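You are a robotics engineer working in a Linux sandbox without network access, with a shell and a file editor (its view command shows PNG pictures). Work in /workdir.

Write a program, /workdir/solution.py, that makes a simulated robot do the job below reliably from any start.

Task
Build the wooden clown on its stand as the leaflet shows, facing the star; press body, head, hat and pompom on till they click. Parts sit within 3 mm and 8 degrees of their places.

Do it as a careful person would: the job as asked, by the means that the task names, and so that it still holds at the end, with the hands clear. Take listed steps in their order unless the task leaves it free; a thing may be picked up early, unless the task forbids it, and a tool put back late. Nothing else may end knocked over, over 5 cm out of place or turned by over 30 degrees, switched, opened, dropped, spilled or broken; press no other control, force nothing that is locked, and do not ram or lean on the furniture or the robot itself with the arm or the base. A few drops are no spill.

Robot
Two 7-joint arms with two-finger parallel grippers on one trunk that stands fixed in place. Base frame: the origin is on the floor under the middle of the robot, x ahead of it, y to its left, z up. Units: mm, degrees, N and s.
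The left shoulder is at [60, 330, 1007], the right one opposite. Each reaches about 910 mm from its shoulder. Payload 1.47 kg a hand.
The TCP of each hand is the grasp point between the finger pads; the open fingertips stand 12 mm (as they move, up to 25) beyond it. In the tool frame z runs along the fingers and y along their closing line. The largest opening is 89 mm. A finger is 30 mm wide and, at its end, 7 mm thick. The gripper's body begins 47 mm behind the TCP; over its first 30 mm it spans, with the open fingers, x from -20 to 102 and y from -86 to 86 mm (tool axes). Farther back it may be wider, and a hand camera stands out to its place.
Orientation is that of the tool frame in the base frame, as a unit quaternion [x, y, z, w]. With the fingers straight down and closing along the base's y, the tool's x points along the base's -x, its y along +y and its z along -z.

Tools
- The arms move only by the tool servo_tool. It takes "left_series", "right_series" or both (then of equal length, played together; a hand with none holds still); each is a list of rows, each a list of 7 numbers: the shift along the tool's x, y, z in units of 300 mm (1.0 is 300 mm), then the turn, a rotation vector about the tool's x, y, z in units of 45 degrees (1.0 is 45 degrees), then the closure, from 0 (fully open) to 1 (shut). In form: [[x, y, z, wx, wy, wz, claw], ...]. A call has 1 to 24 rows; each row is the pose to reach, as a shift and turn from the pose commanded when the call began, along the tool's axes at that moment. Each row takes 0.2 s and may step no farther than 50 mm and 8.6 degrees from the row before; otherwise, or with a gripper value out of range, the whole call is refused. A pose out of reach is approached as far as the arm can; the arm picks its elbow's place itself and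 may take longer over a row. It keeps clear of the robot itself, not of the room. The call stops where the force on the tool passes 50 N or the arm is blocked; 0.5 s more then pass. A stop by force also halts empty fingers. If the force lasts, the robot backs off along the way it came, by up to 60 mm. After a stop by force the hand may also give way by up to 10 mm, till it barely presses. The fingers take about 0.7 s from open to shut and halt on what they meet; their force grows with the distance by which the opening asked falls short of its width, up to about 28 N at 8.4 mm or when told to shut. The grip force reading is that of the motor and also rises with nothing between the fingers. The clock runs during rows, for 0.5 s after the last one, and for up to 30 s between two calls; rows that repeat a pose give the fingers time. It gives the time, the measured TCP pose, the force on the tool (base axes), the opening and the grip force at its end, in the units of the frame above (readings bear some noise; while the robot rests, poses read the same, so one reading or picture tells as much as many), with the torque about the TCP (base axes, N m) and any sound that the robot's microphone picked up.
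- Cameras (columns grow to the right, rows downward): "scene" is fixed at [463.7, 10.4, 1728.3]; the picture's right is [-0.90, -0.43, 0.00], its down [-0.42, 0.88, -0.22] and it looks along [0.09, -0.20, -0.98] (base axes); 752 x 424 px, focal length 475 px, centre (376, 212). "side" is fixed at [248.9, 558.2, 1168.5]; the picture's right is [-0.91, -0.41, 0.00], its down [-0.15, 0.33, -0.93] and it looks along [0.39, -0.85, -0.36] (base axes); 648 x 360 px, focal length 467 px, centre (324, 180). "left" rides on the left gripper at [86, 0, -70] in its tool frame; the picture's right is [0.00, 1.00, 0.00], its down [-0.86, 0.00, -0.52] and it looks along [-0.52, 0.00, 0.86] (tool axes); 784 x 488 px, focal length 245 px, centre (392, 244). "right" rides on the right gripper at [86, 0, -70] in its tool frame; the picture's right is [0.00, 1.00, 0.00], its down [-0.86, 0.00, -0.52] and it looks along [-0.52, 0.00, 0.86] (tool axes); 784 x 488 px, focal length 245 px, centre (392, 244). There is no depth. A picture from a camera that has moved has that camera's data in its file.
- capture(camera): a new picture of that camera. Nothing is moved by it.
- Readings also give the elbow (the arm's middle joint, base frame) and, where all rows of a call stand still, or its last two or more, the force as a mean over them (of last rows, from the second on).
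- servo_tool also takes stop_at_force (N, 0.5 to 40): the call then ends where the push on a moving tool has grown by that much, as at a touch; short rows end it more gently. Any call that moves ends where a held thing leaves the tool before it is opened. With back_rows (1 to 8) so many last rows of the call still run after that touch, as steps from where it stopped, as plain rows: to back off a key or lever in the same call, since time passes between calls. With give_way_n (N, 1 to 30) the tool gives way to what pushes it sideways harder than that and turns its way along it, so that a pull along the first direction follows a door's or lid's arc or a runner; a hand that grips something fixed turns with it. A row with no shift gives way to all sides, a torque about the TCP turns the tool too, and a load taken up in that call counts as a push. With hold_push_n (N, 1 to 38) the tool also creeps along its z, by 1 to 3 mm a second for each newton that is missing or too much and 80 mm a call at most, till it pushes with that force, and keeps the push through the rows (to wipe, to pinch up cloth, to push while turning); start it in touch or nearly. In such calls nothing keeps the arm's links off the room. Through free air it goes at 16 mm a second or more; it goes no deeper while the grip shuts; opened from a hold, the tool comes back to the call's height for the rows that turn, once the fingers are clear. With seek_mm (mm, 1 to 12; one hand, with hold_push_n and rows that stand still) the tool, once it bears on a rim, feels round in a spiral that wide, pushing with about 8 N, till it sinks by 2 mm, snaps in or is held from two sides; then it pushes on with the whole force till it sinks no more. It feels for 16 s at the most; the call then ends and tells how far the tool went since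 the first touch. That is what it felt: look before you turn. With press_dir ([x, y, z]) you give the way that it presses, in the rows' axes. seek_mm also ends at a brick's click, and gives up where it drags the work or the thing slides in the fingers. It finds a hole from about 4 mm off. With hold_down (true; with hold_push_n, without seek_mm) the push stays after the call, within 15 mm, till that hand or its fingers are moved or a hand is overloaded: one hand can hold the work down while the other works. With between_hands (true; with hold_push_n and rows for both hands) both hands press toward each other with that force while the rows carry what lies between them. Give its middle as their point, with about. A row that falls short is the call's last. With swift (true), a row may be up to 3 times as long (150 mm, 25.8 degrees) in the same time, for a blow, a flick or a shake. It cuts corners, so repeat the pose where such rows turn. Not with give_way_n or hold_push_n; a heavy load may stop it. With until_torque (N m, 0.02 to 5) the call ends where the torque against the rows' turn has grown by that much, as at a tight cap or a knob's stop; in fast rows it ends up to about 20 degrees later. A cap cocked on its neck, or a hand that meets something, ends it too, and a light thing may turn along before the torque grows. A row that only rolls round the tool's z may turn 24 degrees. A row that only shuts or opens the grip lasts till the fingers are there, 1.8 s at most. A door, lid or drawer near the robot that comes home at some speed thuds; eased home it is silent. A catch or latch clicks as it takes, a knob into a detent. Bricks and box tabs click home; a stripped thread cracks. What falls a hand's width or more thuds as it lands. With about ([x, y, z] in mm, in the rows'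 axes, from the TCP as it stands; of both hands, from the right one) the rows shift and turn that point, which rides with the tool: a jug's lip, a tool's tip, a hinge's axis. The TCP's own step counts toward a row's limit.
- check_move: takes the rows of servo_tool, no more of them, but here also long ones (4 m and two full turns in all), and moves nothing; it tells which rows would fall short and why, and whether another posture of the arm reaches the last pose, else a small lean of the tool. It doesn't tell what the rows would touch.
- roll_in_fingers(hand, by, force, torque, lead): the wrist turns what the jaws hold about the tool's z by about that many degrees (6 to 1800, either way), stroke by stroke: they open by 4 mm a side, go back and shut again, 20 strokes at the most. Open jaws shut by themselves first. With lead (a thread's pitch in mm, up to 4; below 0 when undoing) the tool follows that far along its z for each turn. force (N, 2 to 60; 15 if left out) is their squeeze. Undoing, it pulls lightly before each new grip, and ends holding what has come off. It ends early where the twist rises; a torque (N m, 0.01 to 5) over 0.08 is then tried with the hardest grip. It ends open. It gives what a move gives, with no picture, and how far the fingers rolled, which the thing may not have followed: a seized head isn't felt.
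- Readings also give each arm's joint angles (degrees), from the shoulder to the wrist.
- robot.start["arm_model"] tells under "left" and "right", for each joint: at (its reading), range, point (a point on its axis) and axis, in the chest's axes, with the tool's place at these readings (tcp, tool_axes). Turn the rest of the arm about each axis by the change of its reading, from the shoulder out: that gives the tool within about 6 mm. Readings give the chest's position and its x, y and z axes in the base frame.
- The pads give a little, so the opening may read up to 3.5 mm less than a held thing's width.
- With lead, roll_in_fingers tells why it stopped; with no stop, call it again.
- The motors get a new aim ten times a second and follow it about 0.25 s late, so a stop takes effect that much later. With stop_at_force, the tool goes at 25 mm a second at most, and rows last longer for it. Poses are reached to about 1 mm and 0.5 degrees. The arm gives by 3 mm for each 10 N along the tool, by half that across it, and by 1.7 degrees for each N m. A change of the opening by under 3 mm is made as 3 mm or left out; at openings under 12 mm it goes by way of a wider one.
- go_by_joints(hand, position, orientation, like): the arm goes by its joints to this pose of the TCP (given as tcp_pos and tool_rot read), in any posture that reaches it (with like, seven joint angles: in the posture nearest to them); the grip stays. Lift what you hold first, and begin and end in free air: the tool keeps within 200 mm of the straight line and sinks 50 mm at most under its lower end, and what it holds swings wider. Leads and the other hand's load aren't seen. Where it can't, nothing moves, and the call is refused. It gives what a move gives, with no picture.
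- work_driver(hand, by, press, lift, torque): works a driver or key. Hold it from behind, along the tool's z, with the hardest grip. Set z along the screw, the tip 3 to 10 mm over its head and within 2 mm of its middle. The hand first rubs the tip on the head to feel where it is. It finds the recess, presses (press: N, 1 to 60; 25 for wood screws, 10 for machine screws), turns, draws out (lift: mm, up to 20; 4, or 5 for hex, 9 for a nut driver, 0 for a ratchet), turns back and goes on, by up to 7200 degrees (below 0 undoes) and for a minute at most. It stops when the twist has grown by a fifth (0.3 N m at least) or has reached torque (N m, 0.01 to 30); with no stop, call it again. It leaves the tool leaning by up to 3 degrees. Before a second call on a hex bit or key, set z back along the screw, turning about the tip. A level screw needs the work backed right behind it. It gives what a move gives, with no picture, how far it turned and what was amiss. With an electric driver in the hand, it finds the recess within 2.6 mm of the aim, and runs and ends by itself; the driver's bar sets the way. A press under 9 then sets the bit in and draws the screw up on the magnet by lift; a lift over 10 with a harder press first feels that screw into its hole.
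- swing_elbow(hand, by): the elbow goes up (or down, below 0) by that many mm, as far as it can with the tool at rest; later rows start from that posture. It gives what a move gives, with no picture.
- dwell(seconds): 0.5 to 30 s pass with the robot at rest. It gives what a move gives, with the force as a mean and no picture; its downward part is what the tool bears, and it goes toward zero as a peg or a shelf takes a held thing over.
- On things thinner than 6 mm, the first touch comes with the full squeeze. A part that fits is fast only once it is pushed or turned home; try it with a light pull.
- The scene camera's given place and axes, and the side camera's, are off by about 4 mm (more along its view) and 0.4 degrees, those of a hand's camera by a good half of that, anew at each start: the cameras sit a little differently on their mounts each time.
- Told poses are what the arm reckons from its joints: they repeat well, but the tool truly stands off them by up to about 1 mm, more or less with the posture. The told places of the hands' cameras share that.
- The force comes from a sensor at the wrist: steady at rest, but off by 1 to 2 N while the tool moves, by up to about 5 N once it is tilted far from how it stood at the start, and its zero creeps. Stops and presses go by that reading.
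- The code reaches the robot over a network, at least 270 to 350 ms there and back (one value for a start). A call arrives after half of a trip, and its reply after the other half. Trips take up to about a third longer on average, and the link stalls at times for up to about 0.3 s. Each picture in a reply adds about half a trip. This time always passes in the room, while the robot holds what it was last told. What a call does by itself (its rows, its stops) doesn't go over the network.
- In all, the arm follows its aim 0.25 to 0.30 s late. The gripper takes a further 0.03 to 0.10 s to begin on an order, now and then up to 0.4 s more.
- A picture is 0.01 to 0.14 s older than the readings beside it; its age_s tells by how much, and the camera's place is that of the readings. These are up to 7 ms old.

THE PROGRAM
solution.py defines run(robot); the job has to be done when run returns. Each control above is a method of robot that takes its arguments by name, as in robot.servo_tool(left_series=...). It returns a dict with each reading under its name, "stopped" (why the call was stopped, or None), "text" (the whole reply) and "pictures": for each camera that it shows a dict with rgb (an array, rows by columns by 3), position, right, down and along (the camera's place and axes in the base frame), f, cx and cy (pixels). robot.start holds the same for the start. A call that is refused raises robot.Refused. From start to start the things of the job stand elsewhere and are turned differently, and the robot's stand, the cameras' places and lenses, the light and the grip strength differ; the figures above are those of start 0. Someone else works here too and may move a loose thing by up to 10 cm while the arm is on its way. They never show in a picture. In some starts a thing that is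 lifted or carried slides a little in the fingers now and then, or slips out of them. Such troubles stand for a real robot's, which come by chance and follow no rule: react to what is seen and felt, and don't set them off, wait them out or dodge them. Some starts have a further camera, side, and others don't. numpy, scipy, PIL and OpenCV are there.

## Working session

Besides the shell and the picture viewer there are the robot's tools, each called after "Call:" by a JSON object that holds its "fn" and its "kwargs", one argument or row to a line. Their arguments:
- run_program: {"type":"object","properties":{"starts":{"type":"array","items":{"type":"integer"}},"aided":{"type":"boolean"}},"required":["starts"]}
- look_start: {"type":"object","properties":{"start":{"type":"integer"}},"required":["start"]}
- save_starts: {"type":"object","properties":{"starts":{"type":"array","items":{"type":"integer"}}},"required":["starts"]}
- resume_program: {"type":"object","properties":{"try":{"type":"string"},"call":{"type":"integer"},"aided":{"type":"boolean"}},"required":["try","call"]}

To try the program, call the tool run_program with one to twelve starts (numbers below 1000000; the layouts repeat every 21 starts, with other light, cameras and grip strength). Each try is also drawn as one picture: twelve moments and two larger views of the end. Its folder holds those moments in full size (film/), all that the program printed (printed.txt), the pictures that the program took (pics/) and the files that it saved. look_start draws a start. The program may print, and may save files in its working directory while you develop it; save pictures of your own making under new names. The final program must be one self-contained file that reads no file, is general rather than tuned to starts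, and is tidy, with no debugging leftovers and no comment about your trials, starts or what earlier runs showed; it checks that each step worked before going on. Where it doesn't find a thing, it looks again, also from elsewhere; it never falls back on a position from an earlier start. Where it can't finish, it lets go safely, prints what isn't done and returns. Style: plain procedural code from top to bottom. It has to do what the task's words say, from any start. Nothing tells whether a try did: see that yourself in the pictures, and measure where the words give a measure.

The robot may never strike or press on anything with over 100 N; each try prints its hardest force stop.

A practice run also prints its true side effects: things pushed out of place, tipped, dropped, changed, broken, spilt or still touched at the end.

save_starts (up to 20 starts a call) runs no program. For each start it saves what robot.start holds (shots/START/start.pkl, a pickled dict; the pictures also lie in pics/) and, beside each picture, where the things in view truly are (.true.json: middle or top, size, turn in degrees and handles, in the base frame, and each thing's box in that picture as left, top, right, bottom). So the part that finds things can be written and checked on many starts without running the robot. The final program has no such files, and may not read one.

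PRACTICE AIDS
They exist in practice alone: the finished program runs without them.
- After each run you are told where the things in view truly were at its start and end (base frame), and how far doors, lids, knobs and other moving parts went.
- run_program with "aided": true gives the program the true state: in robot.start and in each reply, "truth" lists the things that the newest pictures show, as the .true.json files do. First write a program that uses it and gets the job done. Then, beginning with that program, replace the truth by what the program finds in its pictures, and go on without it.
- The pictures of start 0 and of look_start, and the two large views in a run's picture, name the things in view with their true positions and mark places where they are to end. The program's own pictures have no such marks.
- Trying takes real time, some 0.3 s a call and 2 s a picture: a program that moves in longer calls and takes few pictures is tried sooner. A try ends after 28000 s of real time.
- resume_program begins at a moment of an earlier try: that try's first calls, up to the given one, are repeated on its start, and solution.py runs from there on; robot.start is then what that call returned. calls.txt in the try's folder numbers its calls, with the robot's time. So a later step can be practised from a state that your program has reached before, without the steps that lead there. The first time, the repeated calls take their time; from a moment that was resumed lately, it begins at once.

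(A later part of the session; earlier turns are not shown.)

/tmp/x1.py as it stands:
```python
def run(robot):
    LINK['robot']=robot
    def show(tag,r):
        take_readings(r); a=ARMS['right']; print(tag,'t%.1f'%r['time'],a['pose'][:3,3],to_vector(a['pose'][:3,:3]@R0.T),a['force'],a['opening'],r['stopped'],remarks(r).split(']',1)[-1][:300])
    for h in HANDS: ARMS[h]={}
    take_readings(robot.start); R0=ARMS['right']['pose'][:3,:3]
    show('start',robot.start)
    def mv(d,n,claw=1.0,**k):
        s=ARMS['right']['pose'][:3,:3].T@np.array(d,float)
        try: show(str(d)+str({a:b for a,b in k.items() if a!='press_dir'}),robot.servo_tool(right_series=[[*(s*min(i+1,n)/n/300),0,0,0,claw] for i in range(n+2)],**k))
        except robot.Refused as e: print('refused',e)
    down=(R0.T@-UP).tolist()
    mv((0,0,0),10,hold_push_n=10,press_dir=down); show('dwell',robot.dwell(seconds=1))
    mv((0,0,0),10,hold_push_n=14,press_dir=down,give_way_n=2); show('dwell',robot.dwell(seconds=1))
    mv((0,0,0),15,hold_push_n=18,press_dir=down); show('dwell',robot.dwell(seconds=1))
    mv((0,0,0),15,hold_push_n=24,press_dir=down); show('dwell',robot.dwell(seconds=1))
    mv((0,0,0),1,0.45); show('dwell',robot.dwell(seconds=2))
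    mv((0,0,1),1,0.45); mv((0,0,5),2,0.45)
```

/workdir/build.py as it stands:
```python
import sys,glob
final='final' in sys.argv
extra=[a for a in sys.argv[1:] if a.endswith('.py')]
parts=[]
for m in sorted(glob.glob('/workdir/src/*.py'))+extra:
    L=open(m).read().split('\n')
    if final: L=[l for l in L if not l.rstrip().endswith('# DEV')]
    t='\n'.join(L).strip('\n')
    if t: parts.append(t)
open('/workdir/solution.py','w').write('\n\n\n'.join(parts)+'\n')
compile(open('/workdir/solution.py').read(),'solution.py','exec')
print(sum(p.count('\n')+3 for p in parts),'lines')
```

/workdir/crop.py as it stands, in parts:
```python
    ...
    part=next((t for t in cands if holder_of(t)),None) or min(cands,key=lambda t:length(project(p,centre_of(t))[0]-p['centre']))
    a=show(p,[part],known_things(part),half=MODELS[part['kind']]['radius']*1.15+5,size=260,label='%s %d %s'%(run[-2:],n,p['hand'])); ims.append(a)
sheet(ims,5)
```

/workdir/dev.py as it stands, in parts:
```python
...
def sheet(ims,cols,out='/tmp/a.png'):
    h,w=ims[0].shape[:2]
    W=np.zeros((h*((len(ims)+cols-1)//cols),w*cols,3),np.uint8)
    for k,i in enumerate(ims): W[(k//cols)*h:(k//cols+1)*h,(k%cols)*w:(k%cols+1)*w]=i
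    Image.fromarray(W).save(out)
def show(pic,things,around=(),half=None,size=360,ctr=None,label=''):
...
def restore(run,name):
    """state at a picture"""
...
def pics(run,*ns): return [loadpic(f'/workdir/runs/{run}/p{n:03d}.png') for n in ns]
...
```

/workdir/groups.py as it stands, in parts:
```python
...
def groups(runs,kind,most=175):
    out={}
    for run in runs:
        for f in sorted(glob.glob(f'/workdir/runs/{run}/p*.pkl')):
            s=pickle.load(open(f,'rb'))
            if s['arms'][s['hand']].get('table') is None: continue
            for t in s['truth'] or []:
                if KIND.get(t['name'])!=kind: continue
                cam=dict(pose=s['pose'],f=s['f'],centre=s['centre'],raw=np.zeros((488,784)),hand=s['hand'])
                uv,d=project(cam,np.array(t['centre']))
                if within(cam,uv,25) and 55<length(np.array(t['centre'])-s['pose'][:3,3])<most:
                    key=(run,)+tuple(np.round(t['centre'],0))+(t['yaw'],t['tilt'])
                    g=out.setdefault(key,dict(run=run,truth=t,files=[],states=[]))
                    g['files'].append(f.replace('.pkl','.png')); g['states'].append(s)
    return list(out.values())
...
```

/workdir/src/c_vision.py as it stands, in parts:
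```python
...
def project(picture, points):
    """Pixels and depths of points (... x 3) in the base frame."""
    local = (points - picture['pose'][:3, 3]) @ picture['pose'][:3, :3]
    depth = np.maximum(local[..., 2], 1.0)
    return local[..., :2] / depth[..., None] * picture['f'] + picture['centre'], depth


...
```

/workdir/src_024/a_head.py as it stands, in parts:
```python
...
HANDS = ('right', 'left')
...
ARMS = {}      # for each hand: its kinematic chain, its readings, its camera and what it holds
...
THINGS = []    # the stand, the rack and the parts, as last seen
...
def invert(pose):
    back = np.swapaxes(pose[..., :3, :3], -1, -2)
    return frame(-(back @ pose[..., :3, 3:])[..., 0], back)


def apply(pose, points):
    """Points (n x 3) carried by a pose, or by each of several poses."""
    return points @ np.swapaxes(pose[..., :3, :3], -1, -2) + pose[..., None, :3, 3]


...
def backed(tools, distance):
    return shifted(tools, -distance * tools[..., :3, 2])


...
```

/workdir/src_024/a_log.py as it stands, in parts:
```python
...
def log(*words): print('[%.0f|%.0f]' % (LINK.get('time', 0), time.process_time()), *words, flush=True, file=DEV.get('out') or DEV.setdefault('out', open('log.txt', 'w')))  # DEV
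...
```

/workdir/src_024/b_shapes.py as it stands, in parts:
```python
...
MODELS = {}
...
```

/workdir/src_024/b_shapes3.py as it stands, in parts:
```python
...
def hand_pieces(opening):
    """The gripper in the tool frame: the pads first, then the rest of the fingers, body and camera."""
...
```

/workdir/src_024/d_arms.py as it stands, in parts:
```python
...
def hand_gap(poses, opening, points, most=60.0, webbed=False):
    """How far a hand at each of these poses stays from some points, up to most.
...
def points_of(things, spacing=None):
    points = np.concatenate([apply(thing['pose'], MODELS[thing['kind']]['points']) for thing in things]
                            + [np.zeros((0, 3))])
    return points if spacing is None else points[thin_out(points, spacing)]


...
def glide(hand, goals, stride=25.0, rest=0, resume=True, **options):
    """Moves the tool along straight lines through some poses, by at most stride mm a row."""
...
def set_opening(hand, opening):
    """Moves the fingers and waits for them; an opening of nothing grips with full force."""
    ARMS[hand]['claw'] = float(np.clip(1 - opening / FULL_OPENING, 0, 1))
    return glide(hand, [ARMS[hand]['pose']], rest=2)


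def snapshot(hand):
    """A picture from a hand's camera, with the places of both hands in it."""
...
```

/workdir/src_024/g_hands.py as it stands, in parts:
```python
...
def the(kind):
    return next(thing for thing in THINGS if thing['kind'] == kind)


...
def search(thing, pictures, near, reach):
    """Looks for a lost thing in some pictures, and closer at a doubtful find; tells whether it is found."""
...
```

```bash
cd /workdir; ./lg 024_start102 0 | cut -c1-110 | head -120
```

```text
[104|59] == shoe pick left tilt 15 
[154|60] == shoe set down left tilt 15 
[169|62] == shoe pick right tilt 0 
[190|62] == shoe mount right tilt 0 
[230|66] SEAT shoe side 0.2 height -0.1 tilt 1.3 spin -0.3 None TRUE 
[230|68] == shoe pick right tilt 0 
[256|68] == shoe mount right tilt 0 
[300|72] SEAT shoe side 0.4 height -0.1 tilt 1.0 spin 0.0 None TRUE 
[300|81] == frill pick right tilt 15 
[337|82] == frill mount right tilt 15 
[383|86] SEAT frill side 0.6 height 0.3 tilt 0.4 spin 0.0 None TRUE 
[383|89] == frill pick right tilt 15 
[409|90] == frill mount right tilt 15 
[452|94] SEAT frill side 0.2 height 0.1 tilt 0.7 spin 0.0 None TRUE 
[495|105] == arm pick left tilt 26 
[516|106] SETBACK the arm has slid in the fingers
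[557|120] found again arm [ 663.3 -173. 746.2] score 1.75 
[557|124] == bead pick right tilt 15 
[584|124] == bead mount right tilt 15 
[623|129] SEAT bead side 0.3 height 0.0 tilt 0.2 spin 0.0 None TRUE 
[623|132] == bead pick right tilt 15 
[651|133] == bead mount right tilt 15 
[692|137] SEAT bead side 0.5 height -0.1 tilt 0.3 spin 0.0 None TRUE 
[692|148] == body pick right tilt 45 
[733|149] == body pass left tilt 15 
[764|153] == body mount left tilt 15 
[827|158] HEARD snap
[827|158] pressed F [-0.8 1.1 12.3] moved [ 0.3 0.4 -1.1] asked [ -2.5 1.5 -13.2] CLICK
[832|158] SEAT body side 0.1 height -0.0 tilt 0.1 spin 0.4 None TRUE 
[866|170] == arm pick right tilt 26 
[890|170] == arm pass left tilt 120 
[919|174] == arm pass right tilt 14 
[960|178] == arm mount right tilt 15 
[1011|183] SEAT arm side 0.4 height -0.3 tilt 3.0 spin 1.9 None TRUE 
[1041|193] == arm pick left tilt 4 
[1067|194] == arm pass right tilt 44 
[1099|200] == arm mount right tilt 44 
[1154|206] SEAT arm side 0.8 height 0.2 tilt 3.5 spin -0.4 None TRUE 
[1154|212] == ruff pick right tilt 45 
[1186|213] == ruff mount right tilt 45 
[1234|218] SEAT ruff side 0.6 height 0.6 tilt 0.2 spin 0.0 None TRUE 
[1267|237] == head pick right tilt 30 
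[1296|237] == head pass left tilt 15 
[1325|241] == head mount left tilt 15 
[1387|248] HEARD snap
[1387|248] pressed F [ 1.1 -0.8 9.4] moved [-0.5 0.5 -5.4] asked [ -2.2 1.6 -15.4] CLICK
[1392|248] SEAT head side 0.3 height -0.4 tilt 0.7 spin 0.3 None TRUE 
[1392|252] == hair pick right tilt 45 
[1420|253] == hair mount right tilt 45 
[1476|261] SEAT hair side 0.7 height -0.0 tilt 1.5 spin 0.0 None TRUE 
[1476|264] == hat pick right tilt 15 
[1524|277] == hat mount right tilt 15 
[1559|281] HEARD snap
[1559|281] pressed F [ 0. -0.1 3.8] moved [ 0.7 -0.9 -1.3] asked [-0. 0. -4.4] CLICK
[1564|282] SEAT hat side 0.3 height 0.3 tilt 0.3 spin 0.0 None TRUE 
[1589|288] == pompom pick right tilt 45 
[1613|288] == pompom mount right tilt 45 
[1663|294] HEARD snap
[1663|294] pressed F [-0.2 -0.4 7.3] moved [ 0.7 -0.5 -1.7] asked [-0.4 -0.3 -8.8] CLICK
[1668|295] SEAT pompom side 0.2 height -0.9 tilt 0.2 spin 0.0 None TRUE 
[1668|315] == balloon pick right tilt 41 
[1717|316] == balloon mount right tilt 45 
[1772|326] SEAT balloon side 6.5 height 0.4 tilt 6.7 spin 0.0 is off its peg TRUE 
[1804|328] SEAT balloon side 1.5 height -0.3 tilt 3.8 spin 0.0 None TRUE 
[1821|330] SEAT pompom side 0.1 height -0.9 tilt 0.1 spin 0.0 None TRUE 
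[1843|333] SEAT balloon side 0.4 height 0.6 tilt 3.9 spin 0.0 None TRUE 
[1843|333] SEAT head side 0.8 height 0.0 tilt 0.6 spin 0.3 None TRUE 
[1843|334] SEAT shoe side 0.7 height 1.2 tilt 8.1 spin -113.3 sits askew TRUE 
[1843|334] SEAT shoe side 0.2 height -0.2 tilt 0.9 spin 0.4 None TRUE 
[1843|335] SEAT arm side 1.0 height 2.0 tilt 4.9 spin 2.2 None TRUE 
[1843|335] SEAT arm side 1.9 height 1.7 tilt 1.5 spin 0.0 None TRUE 
[1867|337] SEAT shoe side 0.8 height 0.1 tilt 3.0 spin -111.0 sits askew TRUE 
[1867|338] SETBACK no hand gets at the shoe in its place
[1888|341] SEAT shoe side 0.9 height -0.3 tilt 0.0 spin 3.5 is off its peg TRUE 
[1909|347] found again shoe [677.9 15.5 759.6] score 1.68 
[1936|349] SEAT shoe side 0.9 height -0.3 tilt 2.6 spin -109.4 sits askew TRUE 
[1936|350] SETBACK no hand gets at the shoe in its place
[1953|352] SEAT shoe side 0.8 height -0.1 tilt 2.5 spin -110.5 sits askew TRUE 
[1953|354] SETBACK no hand gets at the shoe in its place
[1974|355] SEAT pompom side 0.0 height -0.8 tilt 0.1 spin 0.0 None TRUE 
[1999|359] SEAT balloon side 0.9 height -0.4 tilt 3.9 spin 0.0 None TRUE 
[1999|359] SEAT head side 2.0 height 0.3 tilt 0.4 spin -0.0 None TRUE 
[1999|360] SEAT shoe side 0.4 height 0.0 tilt 0.0 spin 2.0 is off its peg TRUE 
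[1999|360] SEAT shoe side 0.4 height -0.5 tilt 1.9 spin 0.5 None TRUE 
[1999|360] SEAT arm side 0.9 height 1.4 tilt 4.5 spin 1.7 None TRUE 
[1999|361] SEAT arm side 0.6 height 1.6 tilt 2.3 spin -3.4 None TRUE 
[2023|363] SEAT shoe side 0.9 height -0.2 tilt 2.8 spin -109.7 sits askew TRUE 
[2023|365] SETBACK no hand gets at the shoe in its place
[2043|367] SEAT shoe side 0.9 height -0.2 tilt 2.3 spin -109.8 sits askew TRUE 
[2043|368] SETBACK no hand gets at the shoe in its place
[2062|371] SEAT shoe side 0.8 height -0.1 tilt 4.7 spin -110.4 sits askew TRUE 
[2062|372] SETBACK no hand gets at the shoe in its place
[2083|374] SEAT shoe side 0.5 height 0.1 tilt 5.5 spin -109.5 sits askew TRUE 
[2083|375] SETBACK no hand gets at the shoe in its place
[2108|377] SEAT pompom side 0.0 height -0.7 tilt 0.1 spin 0.0 None TRUE 
[2135|380] SEAT balloon side 0.8 height -0.0 tilt 3.8 spin 0.0 None TRUE 
[2135|381] SEAT head side 1.8 height -0.4 tilt 0.2 spin 0.0 None TRUE 
[2135|381] SEAT shoe side 0.5 height -0.1 tilt 8.8 spin -103.4 sits askew TRUE 
[2135|382] SEAT shoe side 0.1 height 0.2 tilt 1.3 spin 0.9 None TRUE 
[2135|382] SEAT arm side 1.3 height 1.3 tilt 4.1 spin 1.7 None TRUE 
[2135|383] SEAT arm side 0.7 height 1.2 tilt 3.6 spin -4.6 sits askew TRUE 
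[2159|384] SEAT shoe side 0.7 height 0.2 tilt 1.9 spin -112.7 sits askew TRUE 
[2159|386] SETBACK no hand gets at the shoe in its place
[2180|388] SEAT shoe side 0.8 height 0.0 tilt 3.1 spin -109.8 sits askew TRUE 
[2180|389] SETBACK no hand gets at the shoe in its place
[2199|391] SEAT shoe side 0.0 height -0.3 tilt 0.1 spin 0.1 is off its peg TRUE 
[2224|399] found again shoe [678.1 15.5 759.6] score 1.77 
[2243|400] SEAT shoe side 0.9 height -0.0 tilt 3.3 spin -109.8 sits askew TRUE 
[2243|402] SETBACK no hand gets at the shoe in its place
[2274|405] SEAT arm side 1.4 height 1.8 tilt 5.2 spin -3.7 None TRUE 
```

View /workdir/runs/024_start102/film.png

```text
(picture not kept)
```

```bash
cd /workdir; cat > feet.py <<'E'
from dev import *
run=sys.argv[1]; t0,t1=float(sys.argv[2]),float(sys.argv[3]); most=int(sys.argv[4]) if len(sys.argv)>4 else 24
z=float(sys.argv[5]) if len(sys.argv)>5 else 22; half=float(sys.argv[6]) if len(sys.argv)>6 else 50
rows=[]
for f in sorted(glob.glob(f'/workdir/runs/{run}/p*.pkl')):
    s=pickle.load(open(f,'rb'))
    if not t0<=s['time']<=t1: continue
    st=[t for t in s['things'] if t['kind']=='stand']
    if not st: continue
    P=apply(st[0]['pose'],np.array([[0,-8,z]]))[0]
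    p=dict(pose=s['pose'],f=s['f'],centre=s['centre'])
    uv,d=project(p,P)
    if d<260 and 30<uv[0]<750 and 20<uv[1]<390: rows.append((f,s,uv,d))
if len(rows)>most: rows=[rows[i] for i in np.linspace(0,len(rows)-1,most).astype(int)]
ims=[]
for f,s,uv,d in rows:
    r=half*s['f']/d; size=210; k=size/2/r
    A=np.array([[1/k,0,uv[0]-r],[0,1/k,uv[1]-r]])
    im=cv2.warpAffine(np.array(Image.open(f.replace('.pkl','.png'))),A,(size,size),flags=cv2.INTER_CUBIC|cv2.WARP_INVERSE_MAP)
    l='%s %d %s'%(f[-7:-4],s['time'],s['tag']); cv2.putText(im,l,(3,12),0,0.4,(0,0,0),3); cv2.putText(im,l,(3,12),0,0.4,(255,255,255),1)
    ims.append(im)
sheet(ims,6)
E
./py feet.py 024_start102 290 1850 30
```

```text
(no output)
```

View /tmp/a.png

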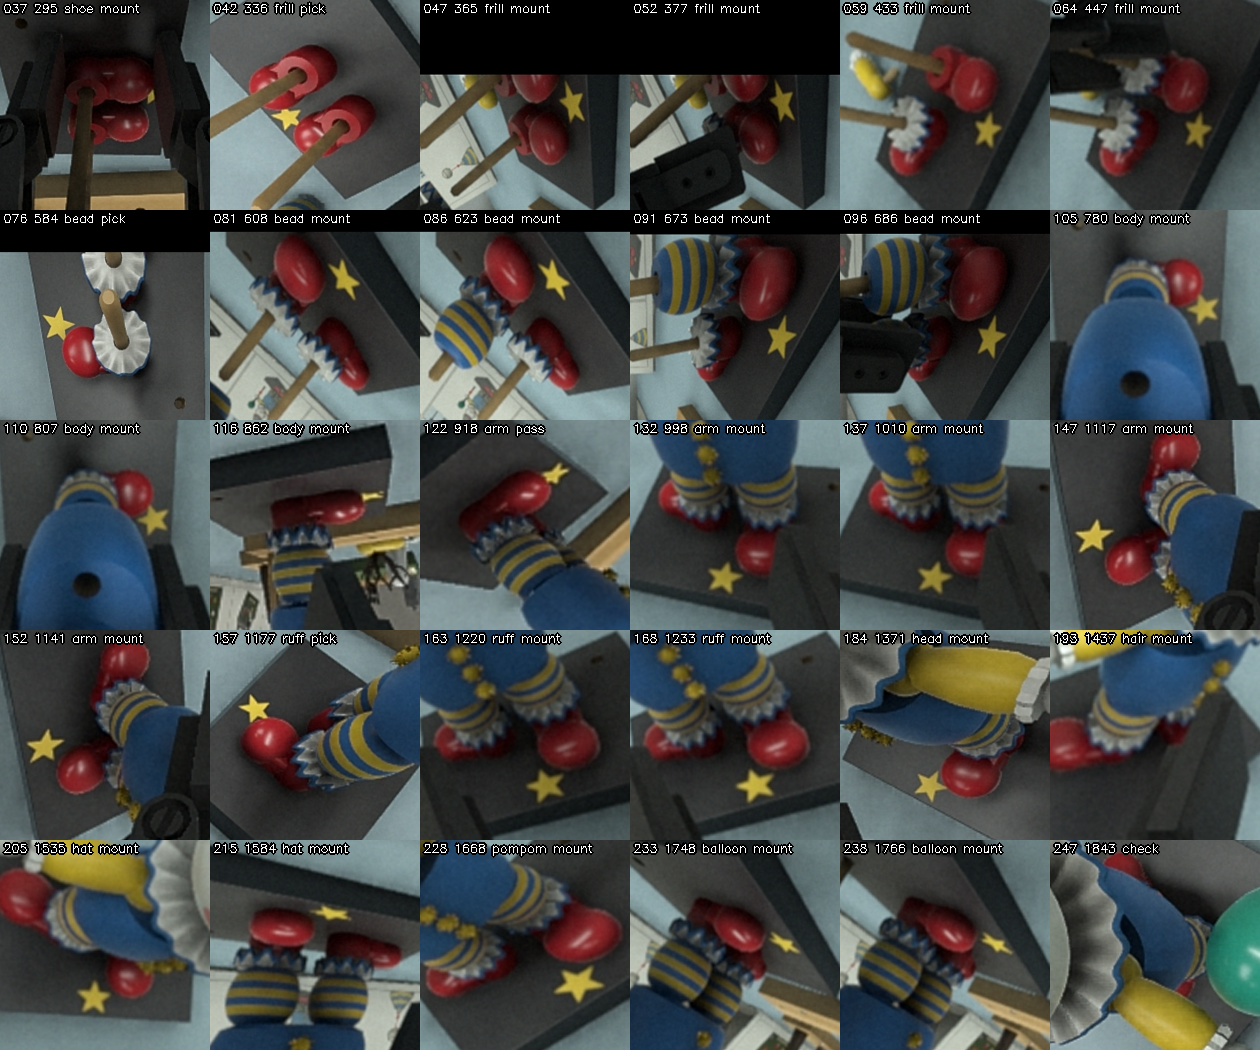

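```bash
cd /workdir; ./py feet.py 024_start102 680 1000 30 22 55; ./lg 024_start102 2 800 834 | cut -c1-190 | grep -v "rival\|picture"
```

```text
[800|155] hop right [534.3 9.2 884.3] q [ 20. 15. 11. 132. -27. -6. 88.] dq [ 1. -0. -1. 0. 3. -0. -3.] None
[802|155] hop right [575. -27.4 812.6] q [ 10. 36. 10. 130. -31. -39. 83.] dq [-1. 0. 2. 0. 1. 0. -2.] None
[803|155] watch right no. 0 cost 5.8 range 141 slope 71 azimuth 59
[803|156] hold body 3 support 0.91 of 477 score 1.43 shift [ 0.2 0. -0.2] turn [ 0.1 -0.2 -0.1] 
[803|156] fitted body 0.92/473 stand 0.87/374 spread [0.3 0.3 0.2 0.2 0.1 0.3]
[803|156] line up: shift [-0.3 0.9 -9.9] swing 0.5
[806|156] glide left [671.7 -2.6 847.2] err [-0.5 0.1 0.8] F [-0.3 0.2 0.4] w 37.2 
[808|156] glide left [671.9 -2.3 846.2] err [-0.3 0.4 -0.2] F [-0.1 0.1 0.1] w 37.2 
[808|157] hold body 2 support 0.93 of 350 score 1.45 shift [0.3 0.1 0.1] turn [-0.1 0.5 -0.1] 
[808|157] fitted body 0.92/350 stand 0.85/229 spread [0.2 0.3 0.3 0.2 0.2 0.4]
[808|157] line up: shift [0.4 0.3 0.6] swing 0.7
[810|157] glide left [673.5 -2.1 847. ] err [1.1 0.1 0.4] F [-0.4 0.2 0.3] w 37.2 
[812|157] glide left [672.2 -1.5 845.8] err [-0.2 0.7 -0.8] F [-0.2 0.3 0.3] w 37.2 
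[815|157] glide left [672.8 -2.6 836.8] err [ 0.4 -0.4 1.2] F [-0.3 0.3 0.2] w 37.2 
[815|157] entered at tap 0
[816|157] glide left [672.4 -2.6 829.7] err [-0. -0.4 1.5] F [-0.1 0.3 2.8] w 37.2 
[817|157] glide left [672.3 -2.7 829.8] err [-0.1 0.2 -1.1] F [0. 0. 1.4] w 37.2 
[817|158] hold body 2 support 0.89 of 335 score 1.43 shift [-0.1 -0. -0.2] turn [ 0.1 -0.2 0. ] 
[817|158] fitted body 0.90/334 stand 0.83/196 spread [0.2 0.3 0.3 0.2 0.2 0.4]
[817|158] descended body side 0.8 height 1.3 of 0 tilt 0.0 spin 0.5 hand [-0.2 -0.9 1.3] F [0. 0. 1.4]
[820|158] glide left [672.6 -2.9 829.7] err [0.4 0.2 2.4] F [-0.6 0.3 3. ] w 37.2 
[822|158] glide left [672.9 -3. 829.6] err [ 0.5 -0.2 2.1] F [-1. 1. 6.4] w 37.2 
[823|158] glide left [673. -3.1 829.2] err [ 0.4 -0.4 1.8] F [-2.3 1.5 8.9] w 37.2 
[824|158] glide left [673. -3.1 829.2] err [ 0.7 -0.4 2.2] F [-2.4 1.6 10.8] w 37.2 
[826|158] glide left [673. -2.9 828.9] err [ 0.7 -0.3 1.9] F [-1.9 0.5 12.3] w 37.2 
[827|158] HEARD snap
[827|158] glide left [672.5 -2.7 828.4] err [0.1 0. 1.7] F [-0.8 1.1 13.7] w 37.2 
[827|158] pressed F [-0.8 1.1 12.3] moved [ 0.3 0.4 -1.1] asked [ -2.5 1.5 -13.2] CLICK
[828|158] glide left [672.5 -2.6 828.4] err [ -2.5 1.1 -11.2] F [ 1.3 -0.3 1.9] w 37.2 
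[830|158] glide left [672.5 -2.7 827.1] err [ 0. -0.1 -1.3] F [-0.2 0.1 0.3] w 46.1 
[832|158] glide left [674.1 8.8 870.7] err [0.5 0.4 0. ] F [-0.5 0. 0. ] w 46.1 
[832|158] fitted body 0.84/406 stand 0.82/216 spread [0.3 0.3 0.3 0.2 0.2 0.4]
[832|158] SEAT body side 0.1 height -0.0 tilt 0.1 spin 0.4 None TRUE 
```

View /tmp/a.png

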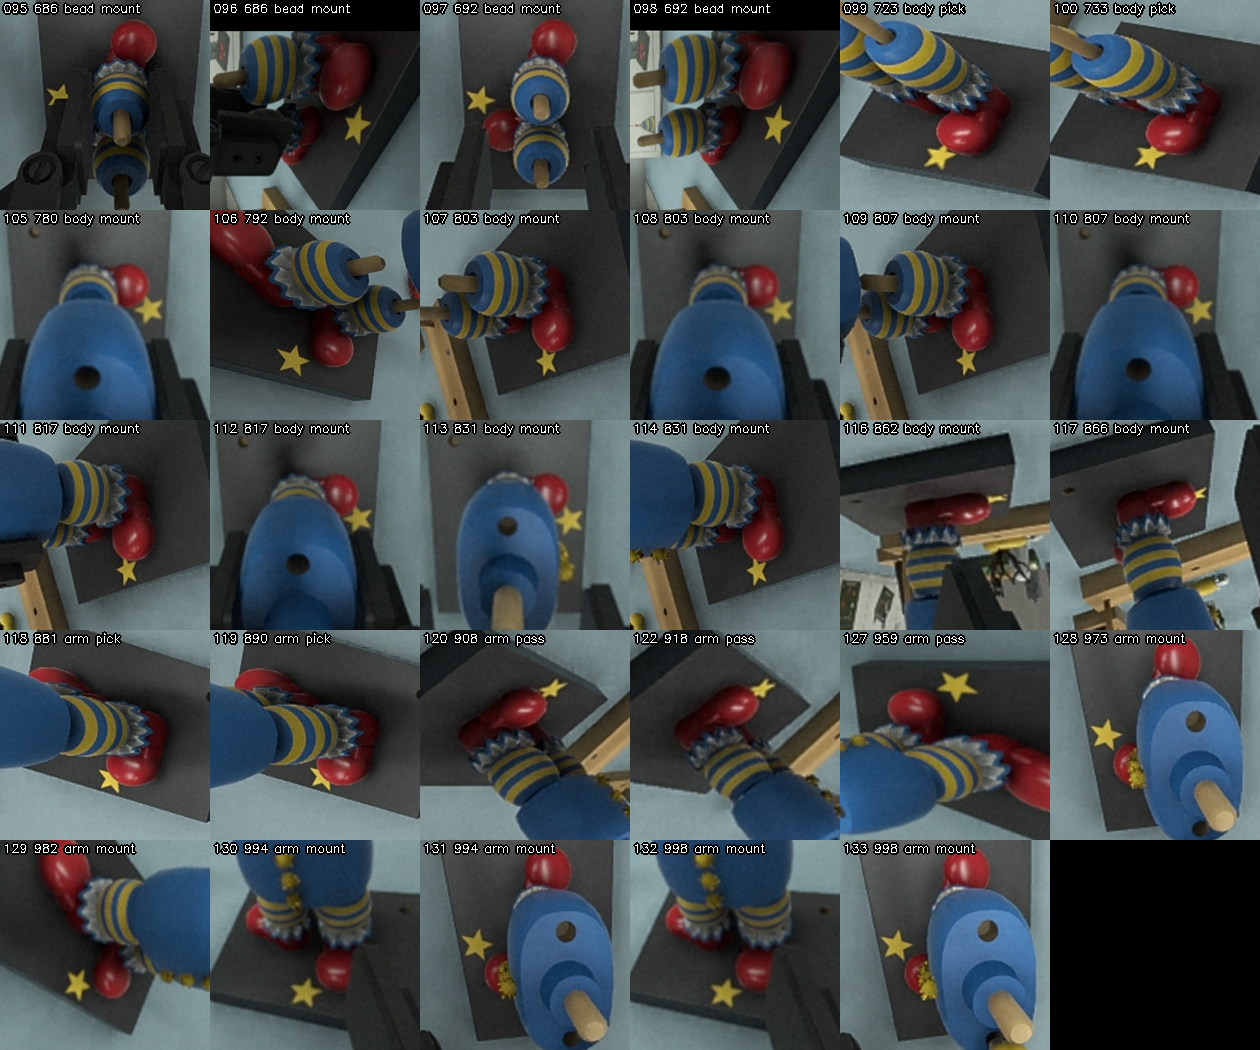

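```bash
cd /workdir; ./py feet.py 024_start102 355 455 24 22 55; ./lg 024_start102 2 364 420 | cut -c1-170 | grep -v "rival\|picture"
```

```text
[364|84] glide right [671.3 14.8 846.9] err [ 1.1 0.4 -0.7] F [ 0.3 -0.1 -0.3] w 26.0 
[365|84] glide right [669.6 14.3 847.9] err [-0.6 -0.1 0.3] F [ 0. 0.2 -0.1] w 26.0 
[365|85] hold frill 2 support 0.53 of 123 score 0.31 shift [ 0.8 -0.1 -0.8] turn [ 0.2 -0.8 0.1] 
[365|85] fitted frill 0.51/121 stand 0.95/304 spread [0.3 0.4 0.5 1.1 1.2 1.2]
[365|85] line up: shift [ 1.4 -1.3 -2.5] swing 1.4
[368|85] glide right [671. 13. 846.2] err [ 0.2 -0.1 0.3] F [ 0. 0. -0.1] w 26.0 
[368|85] hold frill 2 support 0.50 of 124 score 0.24 shift [-1. -0. 0.9] turn [-0.1 0.4 0. ] 
[368|85] fitted frill 0.49/124 stand 0.96/305 spread [0.3 0.4 0.6 1.1 1.2 1.2]
[368|85] line up: shift [0. 0.6 0.4] swing 0.2
[371|85] glide right [671.5 13.6 845.8] err [ 0.7 0.2 -0.7] F [ 0.1 0. -0.1] w 26.0 
[372|85] glide right [670.2 13.5 846.7] err [-0.6 0.1 0.2] F [-0.2 0.1 -0.3] w 26.0 
[374|85] glide right [670.8 13.4 835.5] err [ 0. 0. -0.] F [0. 0.2 0. ] w 26.0 
[374|85] entered at tap 0
[377|85] glide right [671.1 13.1 796.4] err [ 0.3 -0.3 1.1] F [-1.3 0.2 1.8] w 26.0 
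[377|86] hold frill 2 support 0.40 of 87 score 0.46 shift [-0.7 0.3 0.5] turn [0.1 0.3 0.1] 
[377|86] fitted frill 0.41/88 stand 0.93/315 spread [0.3 0.4 0.5 1.2 1.2 1.2]
[377|86] descended frill side 0.7 height 0.6 of 0 tilt 0.3 spin 0.0 hand [0.2 0.2 1. ] F [-1.3 0.2 1.8]
[381|86] glide right [671.4 12.6 795.1] err [ 0.4 -1. -1.3] F [-0.2 0. 0. ] w 34.0 
[383|86] glide right [676.3 2.5 838.4] err [ 0. -0. -0.3] F [ 0. -0.1 -0.3] w 34.0 
[383|86] fitted frill 0.78/135 stand 0.95/361 spread [0.3 0.4 0.3 1.3 1.2 7.1]
[383|86] SEAT frill side 0.6 height 0.3 tilt 0.4 spin 0.0 None TRUE 
[383|89] plan frill right total 2.5 first 1.4 grips 192 20
[383|89] == frill pick right tilt 15 width 25.8
[390|89] hop left [ 420. 380. 1080.] q [ -9. -39. -1. 139. 3. 60. -11.] dq [ 1. -0. -1. 0. -0. -0. 0.] None
[393|89] glide right [678.8 -2.8 862.7] err [ 0.1 -0.3 -0.1] F [ 0.2 0.1 -0.7] w 34.0 
[393|89] route right by [0, np.int32(38), np.int32(1)] of 159 tries 0
[395|89] hop right [594.9 -8.7 866.9] q [ 24. 27. 8. 103. -6. 37. -48.] dq [-1. 0. 1. -0. -0. 0. 0.] None
[397|89] hop right [523.4 -73.7 813.4] q [ 27. 17. 1. 129. 3. 19. -9.] dq [ 0. -0. -0. 0. 1. -0. -0.] None
[400|89] glide right [523.7 -73.9 813.5] err [-0.1 0. 0.1] F [ 0.1 -0.1 -0.1] w 47.9 
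[400|89] still there? frill support 0.81 of 74 moved [-0.3 0.4 -0. ] [ 0. -0. 0.3] 
[402|89] glide right [526.1 -70.7 802.1] err [0.5 0.8 0.3] F [-0.4 0.4 0.3] w 47.9 
[404|89] glide right [533. -67.5 769.4] err [ 0.3 -0.8 -0.5] F [0.1 0.1 0. ] w 47.9 
[405|89] glide right [532.9 -67.7 770.8] err [-0.1 -0.2 0.4] F [ 0.1 0.2 -0.1] w 47.9 
[407|89] glide right [532.9 -67.7 770.7] err [ 0. 0. -0.1] F [0.2 0.2 0. ] w 25.7 
[407|89] gripped frill opening 25.7 of 25.8
[409|89] glide right [532.4 -67.7 805.9] err [-0.5 0. 0.2] F [ 0.1 0.3 -0.1] w 25.7 
[409|90] hold frill 1 support 0.75 of 77 score 0.94 shift [ 0.4 -0. 0.4] turn [-0.1 0.1 -0. ] 
[409|90] == frill mount right tilt 15 width 25.8
[409|90] route right by [0, np.int32(36), np.int32(1)] of 148 tries 2
[413|90] hop right [ 658.2 -232.9 863. ] q [ 15. 24. -3. 108. -17. 34. 33.] dq [ 0. -0. -0. -0. 0. 0. -0.] None
[415|90] hop right [670.8 -21.8 873.7] q [ 34. 47. -4. 65. -13. 67. 87.] dq [ 1. -0. -1. 1. 0. -1. -0.] None
[416|90] glide right [674.1 -25.3 858.9] err [ 0.7 -0.2 0.6] F [-0.1 0.2 0.3] w 25.7 
[416|90] still there? stand support 0.84 of 102 moved [ 0.4 -0.7 0. ] [ 0. -0. -0.3] 
[416|91] route left by [0, np.int32(28), np.int32(1)] of 65 tries 5
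[420|91] hop left [ 583.1 342.7 1135.2] q [-23. -23. 21. 135. -8. 17. 1.] dq [ 0. 0. -0. 0. -0. 0. 0.] None
```

View /tmp/a.png

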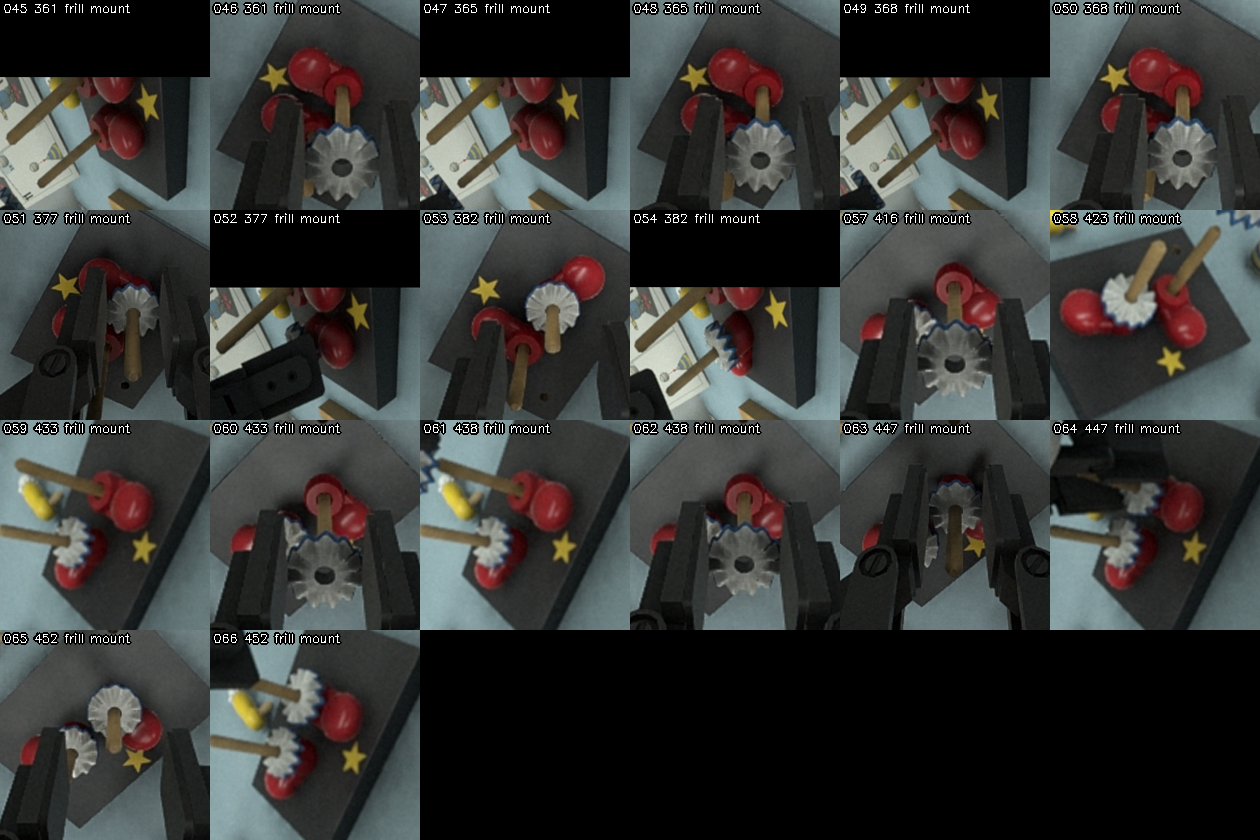

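```bash
cd /workdir; ./lg 024_start102 2 300 340 | grep "plan"; cat > e.py <<'E'
from dev import *
for n in ('p051','p053'):
    s=restore('024_start102',n)
    a=ARMS['right']
    shoes=[t for t in THINGS if t['kind']=='shoe']
    fr=[t for t in THINGS if t['kind']=='frill' and (t is a['load'] or 'seat' in t)][0]
    print(n,(invert(the('stand')['pose'])@a['pose']).round(2),a['opening'],'grip',invert(a['grip'])[:3,3])
    for o in (26,30,34): print(o,[hand_gap(a['pose'][None],o,points_of([t]),12)[0].round(1) for t in shoes])
    print([ (invert(the('stand')['pose'])@t['pose'])[:3,3] for t in shoes+[fr]])
E
./py e.py
cat > gaps.py <<'E'
# model gap between the mounting hand and placed parts at each 'descended' picture
from dev import *
import re,collections
D=collections.defaultdict(list)
for run in sorted(os.listdir('runs')):
    if not any(run.startswith(a) for a in sys.argv[1:]): continue
    L=open(f'runs/{run}/log.txt').read().split('\n'); last=None
    for l in L:
        m=re.search(r'picture (p\d+)',l)
        if m: last=m[1]
        m=re.search(r'descended (\w+) .* of (\d+) .* F \[(.*)\]',l)
        if m:
            s=restore(run,last); h=[h for h in HANDS if ARMS[h]['load'] is not None][0]; a=ARMS[h]
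            pl=[t for t in THINGS if 'seat' in t and t['kind'] in('shoe','arm')]
            g=min(hand_gap(a['pose'][None],o,points_of(pl),12)[0] for o in (a['opening'],a['opening']+8)) if pl else 12
            D[m[1]].append((round(float(g),1),int(m[2])))
for k,v in D.items(): print(k,sorted(v)[:22])
E
./py gaps.py 020 024
```

```text
[300|81] plan frill right total 2.5 first 1.4 grips 192 12
p051 [[ -0.84  -0.5   -0.22 -18.82]
 [ -0.48   0.87  -0.13  -1.84]
 [  0.25  -0.    -0.97  56.95]
 [  0.     0.     0.     1.  ]] 26.0 grip [ 0.06  4.15 29.13]
26 [np.float64(3.8), np.float64(5.5)]
30 [np.float64(4.3), np.float64(5.6)]
34 [np.float64(4.5), np.float64(4.6)]
[array([-15.16,  -0.17,  14.43]), array([14.58, -0.11, 14.36]), array([-15.22,   0.25,  27.82])]
p053 [[ -0.84  -0.5   -0.21  -8.71]
 [ -0.48   0.87  -0.13   3.97]
 [  0.25  -0.01  -0.97 100.13]
 [  0.     0.     0.     1.  ]] 34.0 grip [-0.39  4.82 29.5 ]
26 [np.float64(12.0), np.float64(12.0)]
30 [np.float64(12.0), np.float64(12.0)]
34 [np.float64(12.0), np.float64(12.0)]
[array([-15.16,  -0.17,  14.43]), array([14.58, -0.11, 14.36]), array([-15. ,   0. ,  26.8])]
shoe [(3.8, 0), (4.0, 0), (4.7, 0), (5.1, 0), (5.2, 0), (5.3, 0), (6.7, 6), (12.0, 0), (12.0, 0), (12.0, 0), (12.0, 0), (12.0, 0), (12.0, 0), (12.0, 0), (12.0, 0), (12.0, 0), (12.0, 0), (12.0, 0), (12.0, 0), (12.0, 0), (12.0, 0), (12.0, 0)]
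frill [(2.0, 0), (2.1, 0), (2.2, 0), (2.3, 0), (2.6, 0), (2.6, 0), (2.7, 0), (2.7, 0), (2.8, 0), (2.8, 0), (2.9, 0), (2.9, 0), (2.9, 0), (3.0, 0), (3.0, 0), (3.0, 0), (3.1, 0), (3.2, 0), (3.2, 0), (3.2, 0), (3.2, 0), (3.2, 0)]
bead [(6.4, 0), (7.2, 0), (7.3, 0), (7.3, 0), (7.4, 0), (7.6, 0), (7.7, 0), (8.4, 0), (8.6, 0), (8.9, 0), (9.2, 0), (9.5, 0), (9.5, 0), (9.6, 0), (9.7, 0), (9.7, 0), (9.9, 0), (10.0, 0), (10.0, 0), (10.0, 0), (10.0, 0), (10.1, 0)]
body [(12.0, 0), (12.0, 0), (12.0, 0), (12.0, 0), (12.0, 0), (12.0, 0), (12.0, 0), (12.0, 0), (12.0, 0), (12.0, 0), (12.0, 0), (12.0, 0), (12.0, 0), (12.0, 0), (12.0, 0), (12.0, 0), (12.0, 0), (12.0, 0), (12.0, 0), (12.0, 0)]
arm [(4.9, 0), (12.0, 0), (12.0, 0), (12.0, 0), (12.0, 0), (12.0, 0), (12.0, 0), (12.0, 0), (12.0, 0), (12.0, 0), (12.0, 0), (12.0, 0), (12.0, 0), (12.0, 0), (12.0, 0), (12.0, 0), (12.0, 0), (12.0, 0), (12.0, 0), (12.0, 0), (12.0, 0), (12.0, 0)]
ruff [(7.8, 0), (8.1, 0), (8.2, 0), (8.2, 0), (8.4, 0), (8.7, 0), (8.7, 0), (8.7, 0), (8.8, 0), (8.9, 0), (9.2, 0), (9.3, 0), (9.3, 0), (9.4, 0), (9.5, 0), (11.3, 0), (11.3, 0), (11.8, 0), (11.9, 0), (12.0, 0)]
head [(12.0, 0), (12.0, 0), (12.0, 0), (12.0, 0), (12.0, 0), (12.0, 0), (12.0, 0), (12.0, 0), (12.0, 0), (12.0, 0), (12.0, 0), (12.0, 0), (12.0, 0), (12.0, 0), (12.0, 0), (12.0, 0), (12.0, 0), (12.0, 0), (12.0, 0), (12.0, 0), (12.0, 0), (12.0, 0)]
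hair [(12.0, 0), (12.0, 0), (12.0, 0), (12.0, 0), (12.0, 0), (12.0, 0), (12.0, 0), (12.0, 0), (12.0, 0), (12.0, 0), (12.0, 0), (12.0, 0), (12.0, 0), (12.0, 0), (12.0, 0), (12.0, 0), (12.0, 0), (12.0, 0), (12.0, 0), (12.0, 0)]
hat [(12.0, 0), (12.0, 0), (12.0, 0), (12.0, 0), (12.0, 0), (12.0, 0), (12.0, 0), (12.0, 0), (12.0, 0), (12.0, 0), (12.0, 0), (12.0, 0), (12.0, 0), (12.0, 0), (12.0, 0), (12.0, 0), (12.0, 0), (12.0, 0), (12.0, 0), (12.0, 0)]
pompom [(12.0, 0), (12.0, 0), (12.0, 0), (12.0, 0), (12.0, 0), (12.0, 0), (12.0, 0), (12.0, 0), (12.0, 0), (12.0, 0), (12.0, 0), (12.0, 0), (12.0, 0), (12.0, 0), (12.0, 0), (12.0, 0), (12.0, 0), (12.0, 0), (12.0, 0), (12.0, 0)]
balloon [(12.0, 0), (12.0, 0), (12.0, 0), (12.0, 0), (12.0, 0), (12.0, 0), (12.0, 0), (12.0, 0), (12.0, 0), (12.0, 0), (12.0, 0), (12.0, 0), (12.0, 0), (12.0, 0), (12.0, 0), (12.0, 0), (12.0, 0), (12.0, 0), (12.0, 0), (12.0, 0), (12.0, 0), (12.0, 0)]
```

```bash
cd /workdir; cat > e.py <<'E'
from dev import *
ims=[]
for n in (49,52,54,50,51,53):
    s=restore('024_start102','p%03d'%n); p=pics('024_start102',n)[0]
    shoes=[t for t in THINGS if t['kind']=='shoe']
    P=apply(the('stand')['pose'],np.array([[-15,-10,27]]))[0]
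    hand=dict(kind='hand',pose=ARMS['right']['pose']); MODELS['hand']=dict(pieces=hand_pieces(ARMS['right']['opening'])[:2])
    im=show(p,shoes,half=32,size=420,ctr=P,label=str(n))
    uv,d=project(p,P); r=32*p['f']/d; k=420/2/r
    for pc in MODELS['hand']['pieces']:
        px=(project(p,apply(hand['pose'],pc['corners']))[0]-uv+r)*k
        cv2.polylines(im,[cv2.convexHull(px.astype(np.int32))],True,(0,255,255),1)
    ims.append(im)
sheet(ims,3)
E
./py e.py
```

```text
(no output)
```

View /tmp/a.png

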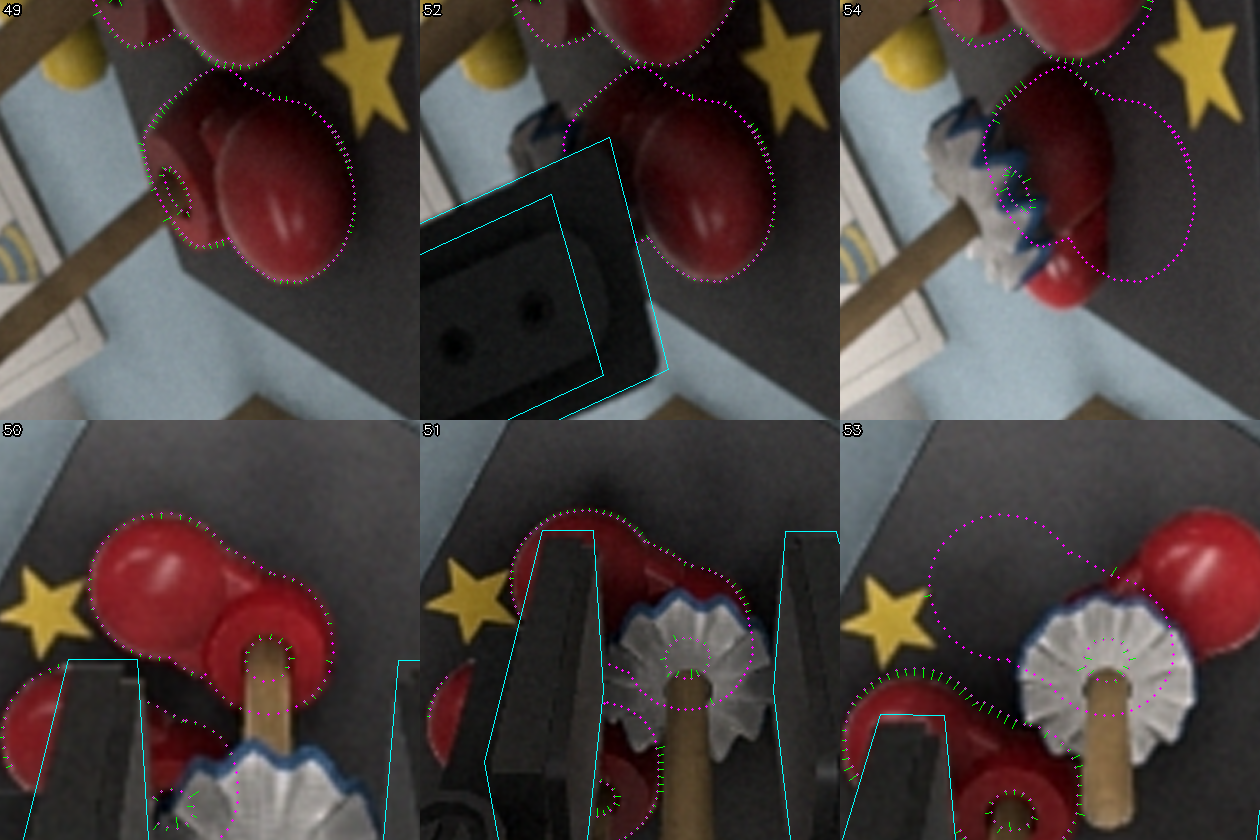

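```bash
cd /workdir; cat mkexp.py; cat x1.py | head -40; awk '$0 ~ / 37[0-9]\.| 38[0-4]\./' runs/024_start102/calls.txt | cut -c1-220 | head -20; head -3 runs/024_start102/calls.txt
```

```text
"""mkexp.py body.py run:pic ... : builds solution.py = src + embedded states + body (which defines experiment())"""
import sys,pickle,base64,zlib,subprocess
states=[]
for a in sys.argv[2:]:
    run,p=a.split(':'); s=pickle.load(open(f'/workdir/runs/{run}/p{int(p):03d}.pkl','rb'))
    def plain(x):
        import numpy as np
        if isinstance(x,np.ndarray): return ('nd',x.tolist())
        if isinstance(x,dict): return {k:plain(v) for k,v in x.items()}
        if isinstance(x,(list,tuple)): return [plain(v) for v in x]
        if isinstance(x,np.generic): return x.item()
        return x
    st=pickle.load(open('/workdir/shots/%d/start.pkl'%(int(run.split('start')[1])%21%20),'rb'))
    s['start']={k:v for k,v in st.items() if k in('arm_model','chest position')}
    states.append(plain(s))
blob=base64.b64encode(zlib.compress(pickle.dumps(states,2))).decode()
open('/tmp/exp_tail.py','w').write('''
import base64, zlib
def unplain(x):
    if isinstance(x, tuple): return np.array(x[1])
    if isinstance(x, dict): return {k: unplain(v) for k, v in x.items()}
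    if isinstance(x, list): return [unplain(v) for v in x]
    return x
STATES = unplain(pickle.loads(zlib.decompress(base64.b64decode(%r))))
def run(robot):
    LINK['robot'] = robot
    build_models(); build_colour_table()
    now = robot.dwell(seconds=0.5)
    s = min(STATES, key=lambda s: abs(s['time'] - now['time']))
    load_arms(dict(now, **{'arm_model': robot.start.get('arm_model') or s['start']['arm_model'], 'chest position': now.get('chest position', s['start']['chest position'])}))
    ROOM.update(s['room'], clutter=np.zeros((0, 3))); THINGS[:] = s['things']
    for h in HANDS:
        ARMS[h].update({k: v for k, v in s['arms'][h].items() if v is not None and k in ('mount', 'table', 'grip')})
        ARMS[h].update(parked=inverse(h, PARKING[h])[0][0], load=None if s['loads'][h] is None else THINGS[s['loads'][h]], width=ARMS[h]['opening'], since=0, settled=ARMS[h].get('grip'))
        ARMS[h]['claw'] = 1.0 if ARMS[h]['load'] else 1 - ARMS[h]['opening'] / FULL_OPENING
        ARMS[h]['claw'] = float(np.clip(ARMS[h]['claw'], 0, 1))
    experiment()
'''%blob+open(sys.argv[1]).read())
subprocess.run(['./py','build.py','/tmp/exp_tail.py'])
def true_lean(hand, way):
    snapshot(OTHER[hand])
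    t, s = true_of(the('balloon'))[0], true_of(the('stand'))[0]
    d = (np.array(t['centre']) - s['centre']) * [1, 1, 0] - turn('Z', s['yaw']) @ [42, 28, 0]
    return 'tilt %d along %.1f across %.1f' % (t['tilt'], d @ way, d @ np.cross(way, UP))

def upright(hand, part, seat, axis):
    arm = ARMS[hand]
    for _ in range(3):
        pictures = [snapshot(h) for h in HANDS]
        refine(pictures, part, known_things(part), (8, 6, 4, 3, 2), hand, hold_leeway(hand, 3, 6))
        arm['grip'] = arm['settled'] = invert(arm['pose']) @ part['pose']
        place = measure_seat(part, seat, pictures, hand, True)
        pivot = apply(part['pose'], 6 * UP[None])[0]
        lean = swing_between(part['pose'][:3, 2], axis)
        if length(to_vector(lean)) < 0.4:
            break
        glide(hand, [frame(pivot, lean) @ shifted(arm['pose'], -pivot)], rest=1)
    return length(to_vector(lean))

def experiment():
    part = the('balloon'); hand = holder_of(part); arm = ARMS[hand]; seat = seats_of('balloon')[0]
    home = arm['pose']
    for n in range(12):
        upright(hand, part, seat, UP)
        start, pivot = arm['pose'], apply(part['pose'], 6 * UP[None])[0]
        across = start[:3, 1] * (-1) ** n
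        corners = turn('Z', np.arange(45, 360, 90.0))[:, :, 0] @ the('stand')['pose'][:3, :3].T
        way = corners[(corners @ across).argmax()]
        leaned = lambda angle: frame(pivot, from_vector(angle * np.cross(UP, way))) @ shifted(start, -pivot)
        glide(hand, [leaned(5)], 2)
        arm['load'] = None
        set_opening(hand, 16)
        mid = true_lean(hand, way)
        gap = (arm['opening'] - 4.8) / 2
        over = (1.2, 1.8, 2.4)[n // 2 % 3]
        glide(hand, [shifted(leaned(angle), -gap * across) for angle in (7, *np.linspace(6, -over, 18))], 3, rest=2)
        at = true_lean(hand, way)
        glide(hand, [shifted(leaned(-over), -share * gap * across) for share in (0.9, 0.8, 0.6, 0.3, 0)], rest=2)
        take_readings(LINK['robot'].dwell(seconds=4))
205 370.7 s servo_tool
206 371.7 s servo_tool
207 374.3 s servo_tool
208 377.4 s servo_tool
209 377.7 s capture
210 378.3 s capture
211 380.8 s servo_tool
212 382.6 s servo_tool
213 383.0 s capture
214 383.6 s capture
1 3.2 s go_by_joints
2 5.7 s go_by_joints
3 7.0 s dwell
```

```bash
cd /workdir; cat > x2.py <<'E'
def experiment():
    hand = 'right'; arm = ARMS[hand]
    arm['load'] = None
    snapshot('left')
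    set_opening(hand, 34)
    snapshot('left'); snapshot('right')
    glide(hand, [backed(arm['pose'], 8)], 10)
    snapshot('left'); snapshot('right')
    glide(hand, [backed(arm['pose'], 37)], 10)
    snapshot('left'); snapshot('right')
E
./py mkexp.py x2.py 024_start102:52
```

```text
2930 lines
```

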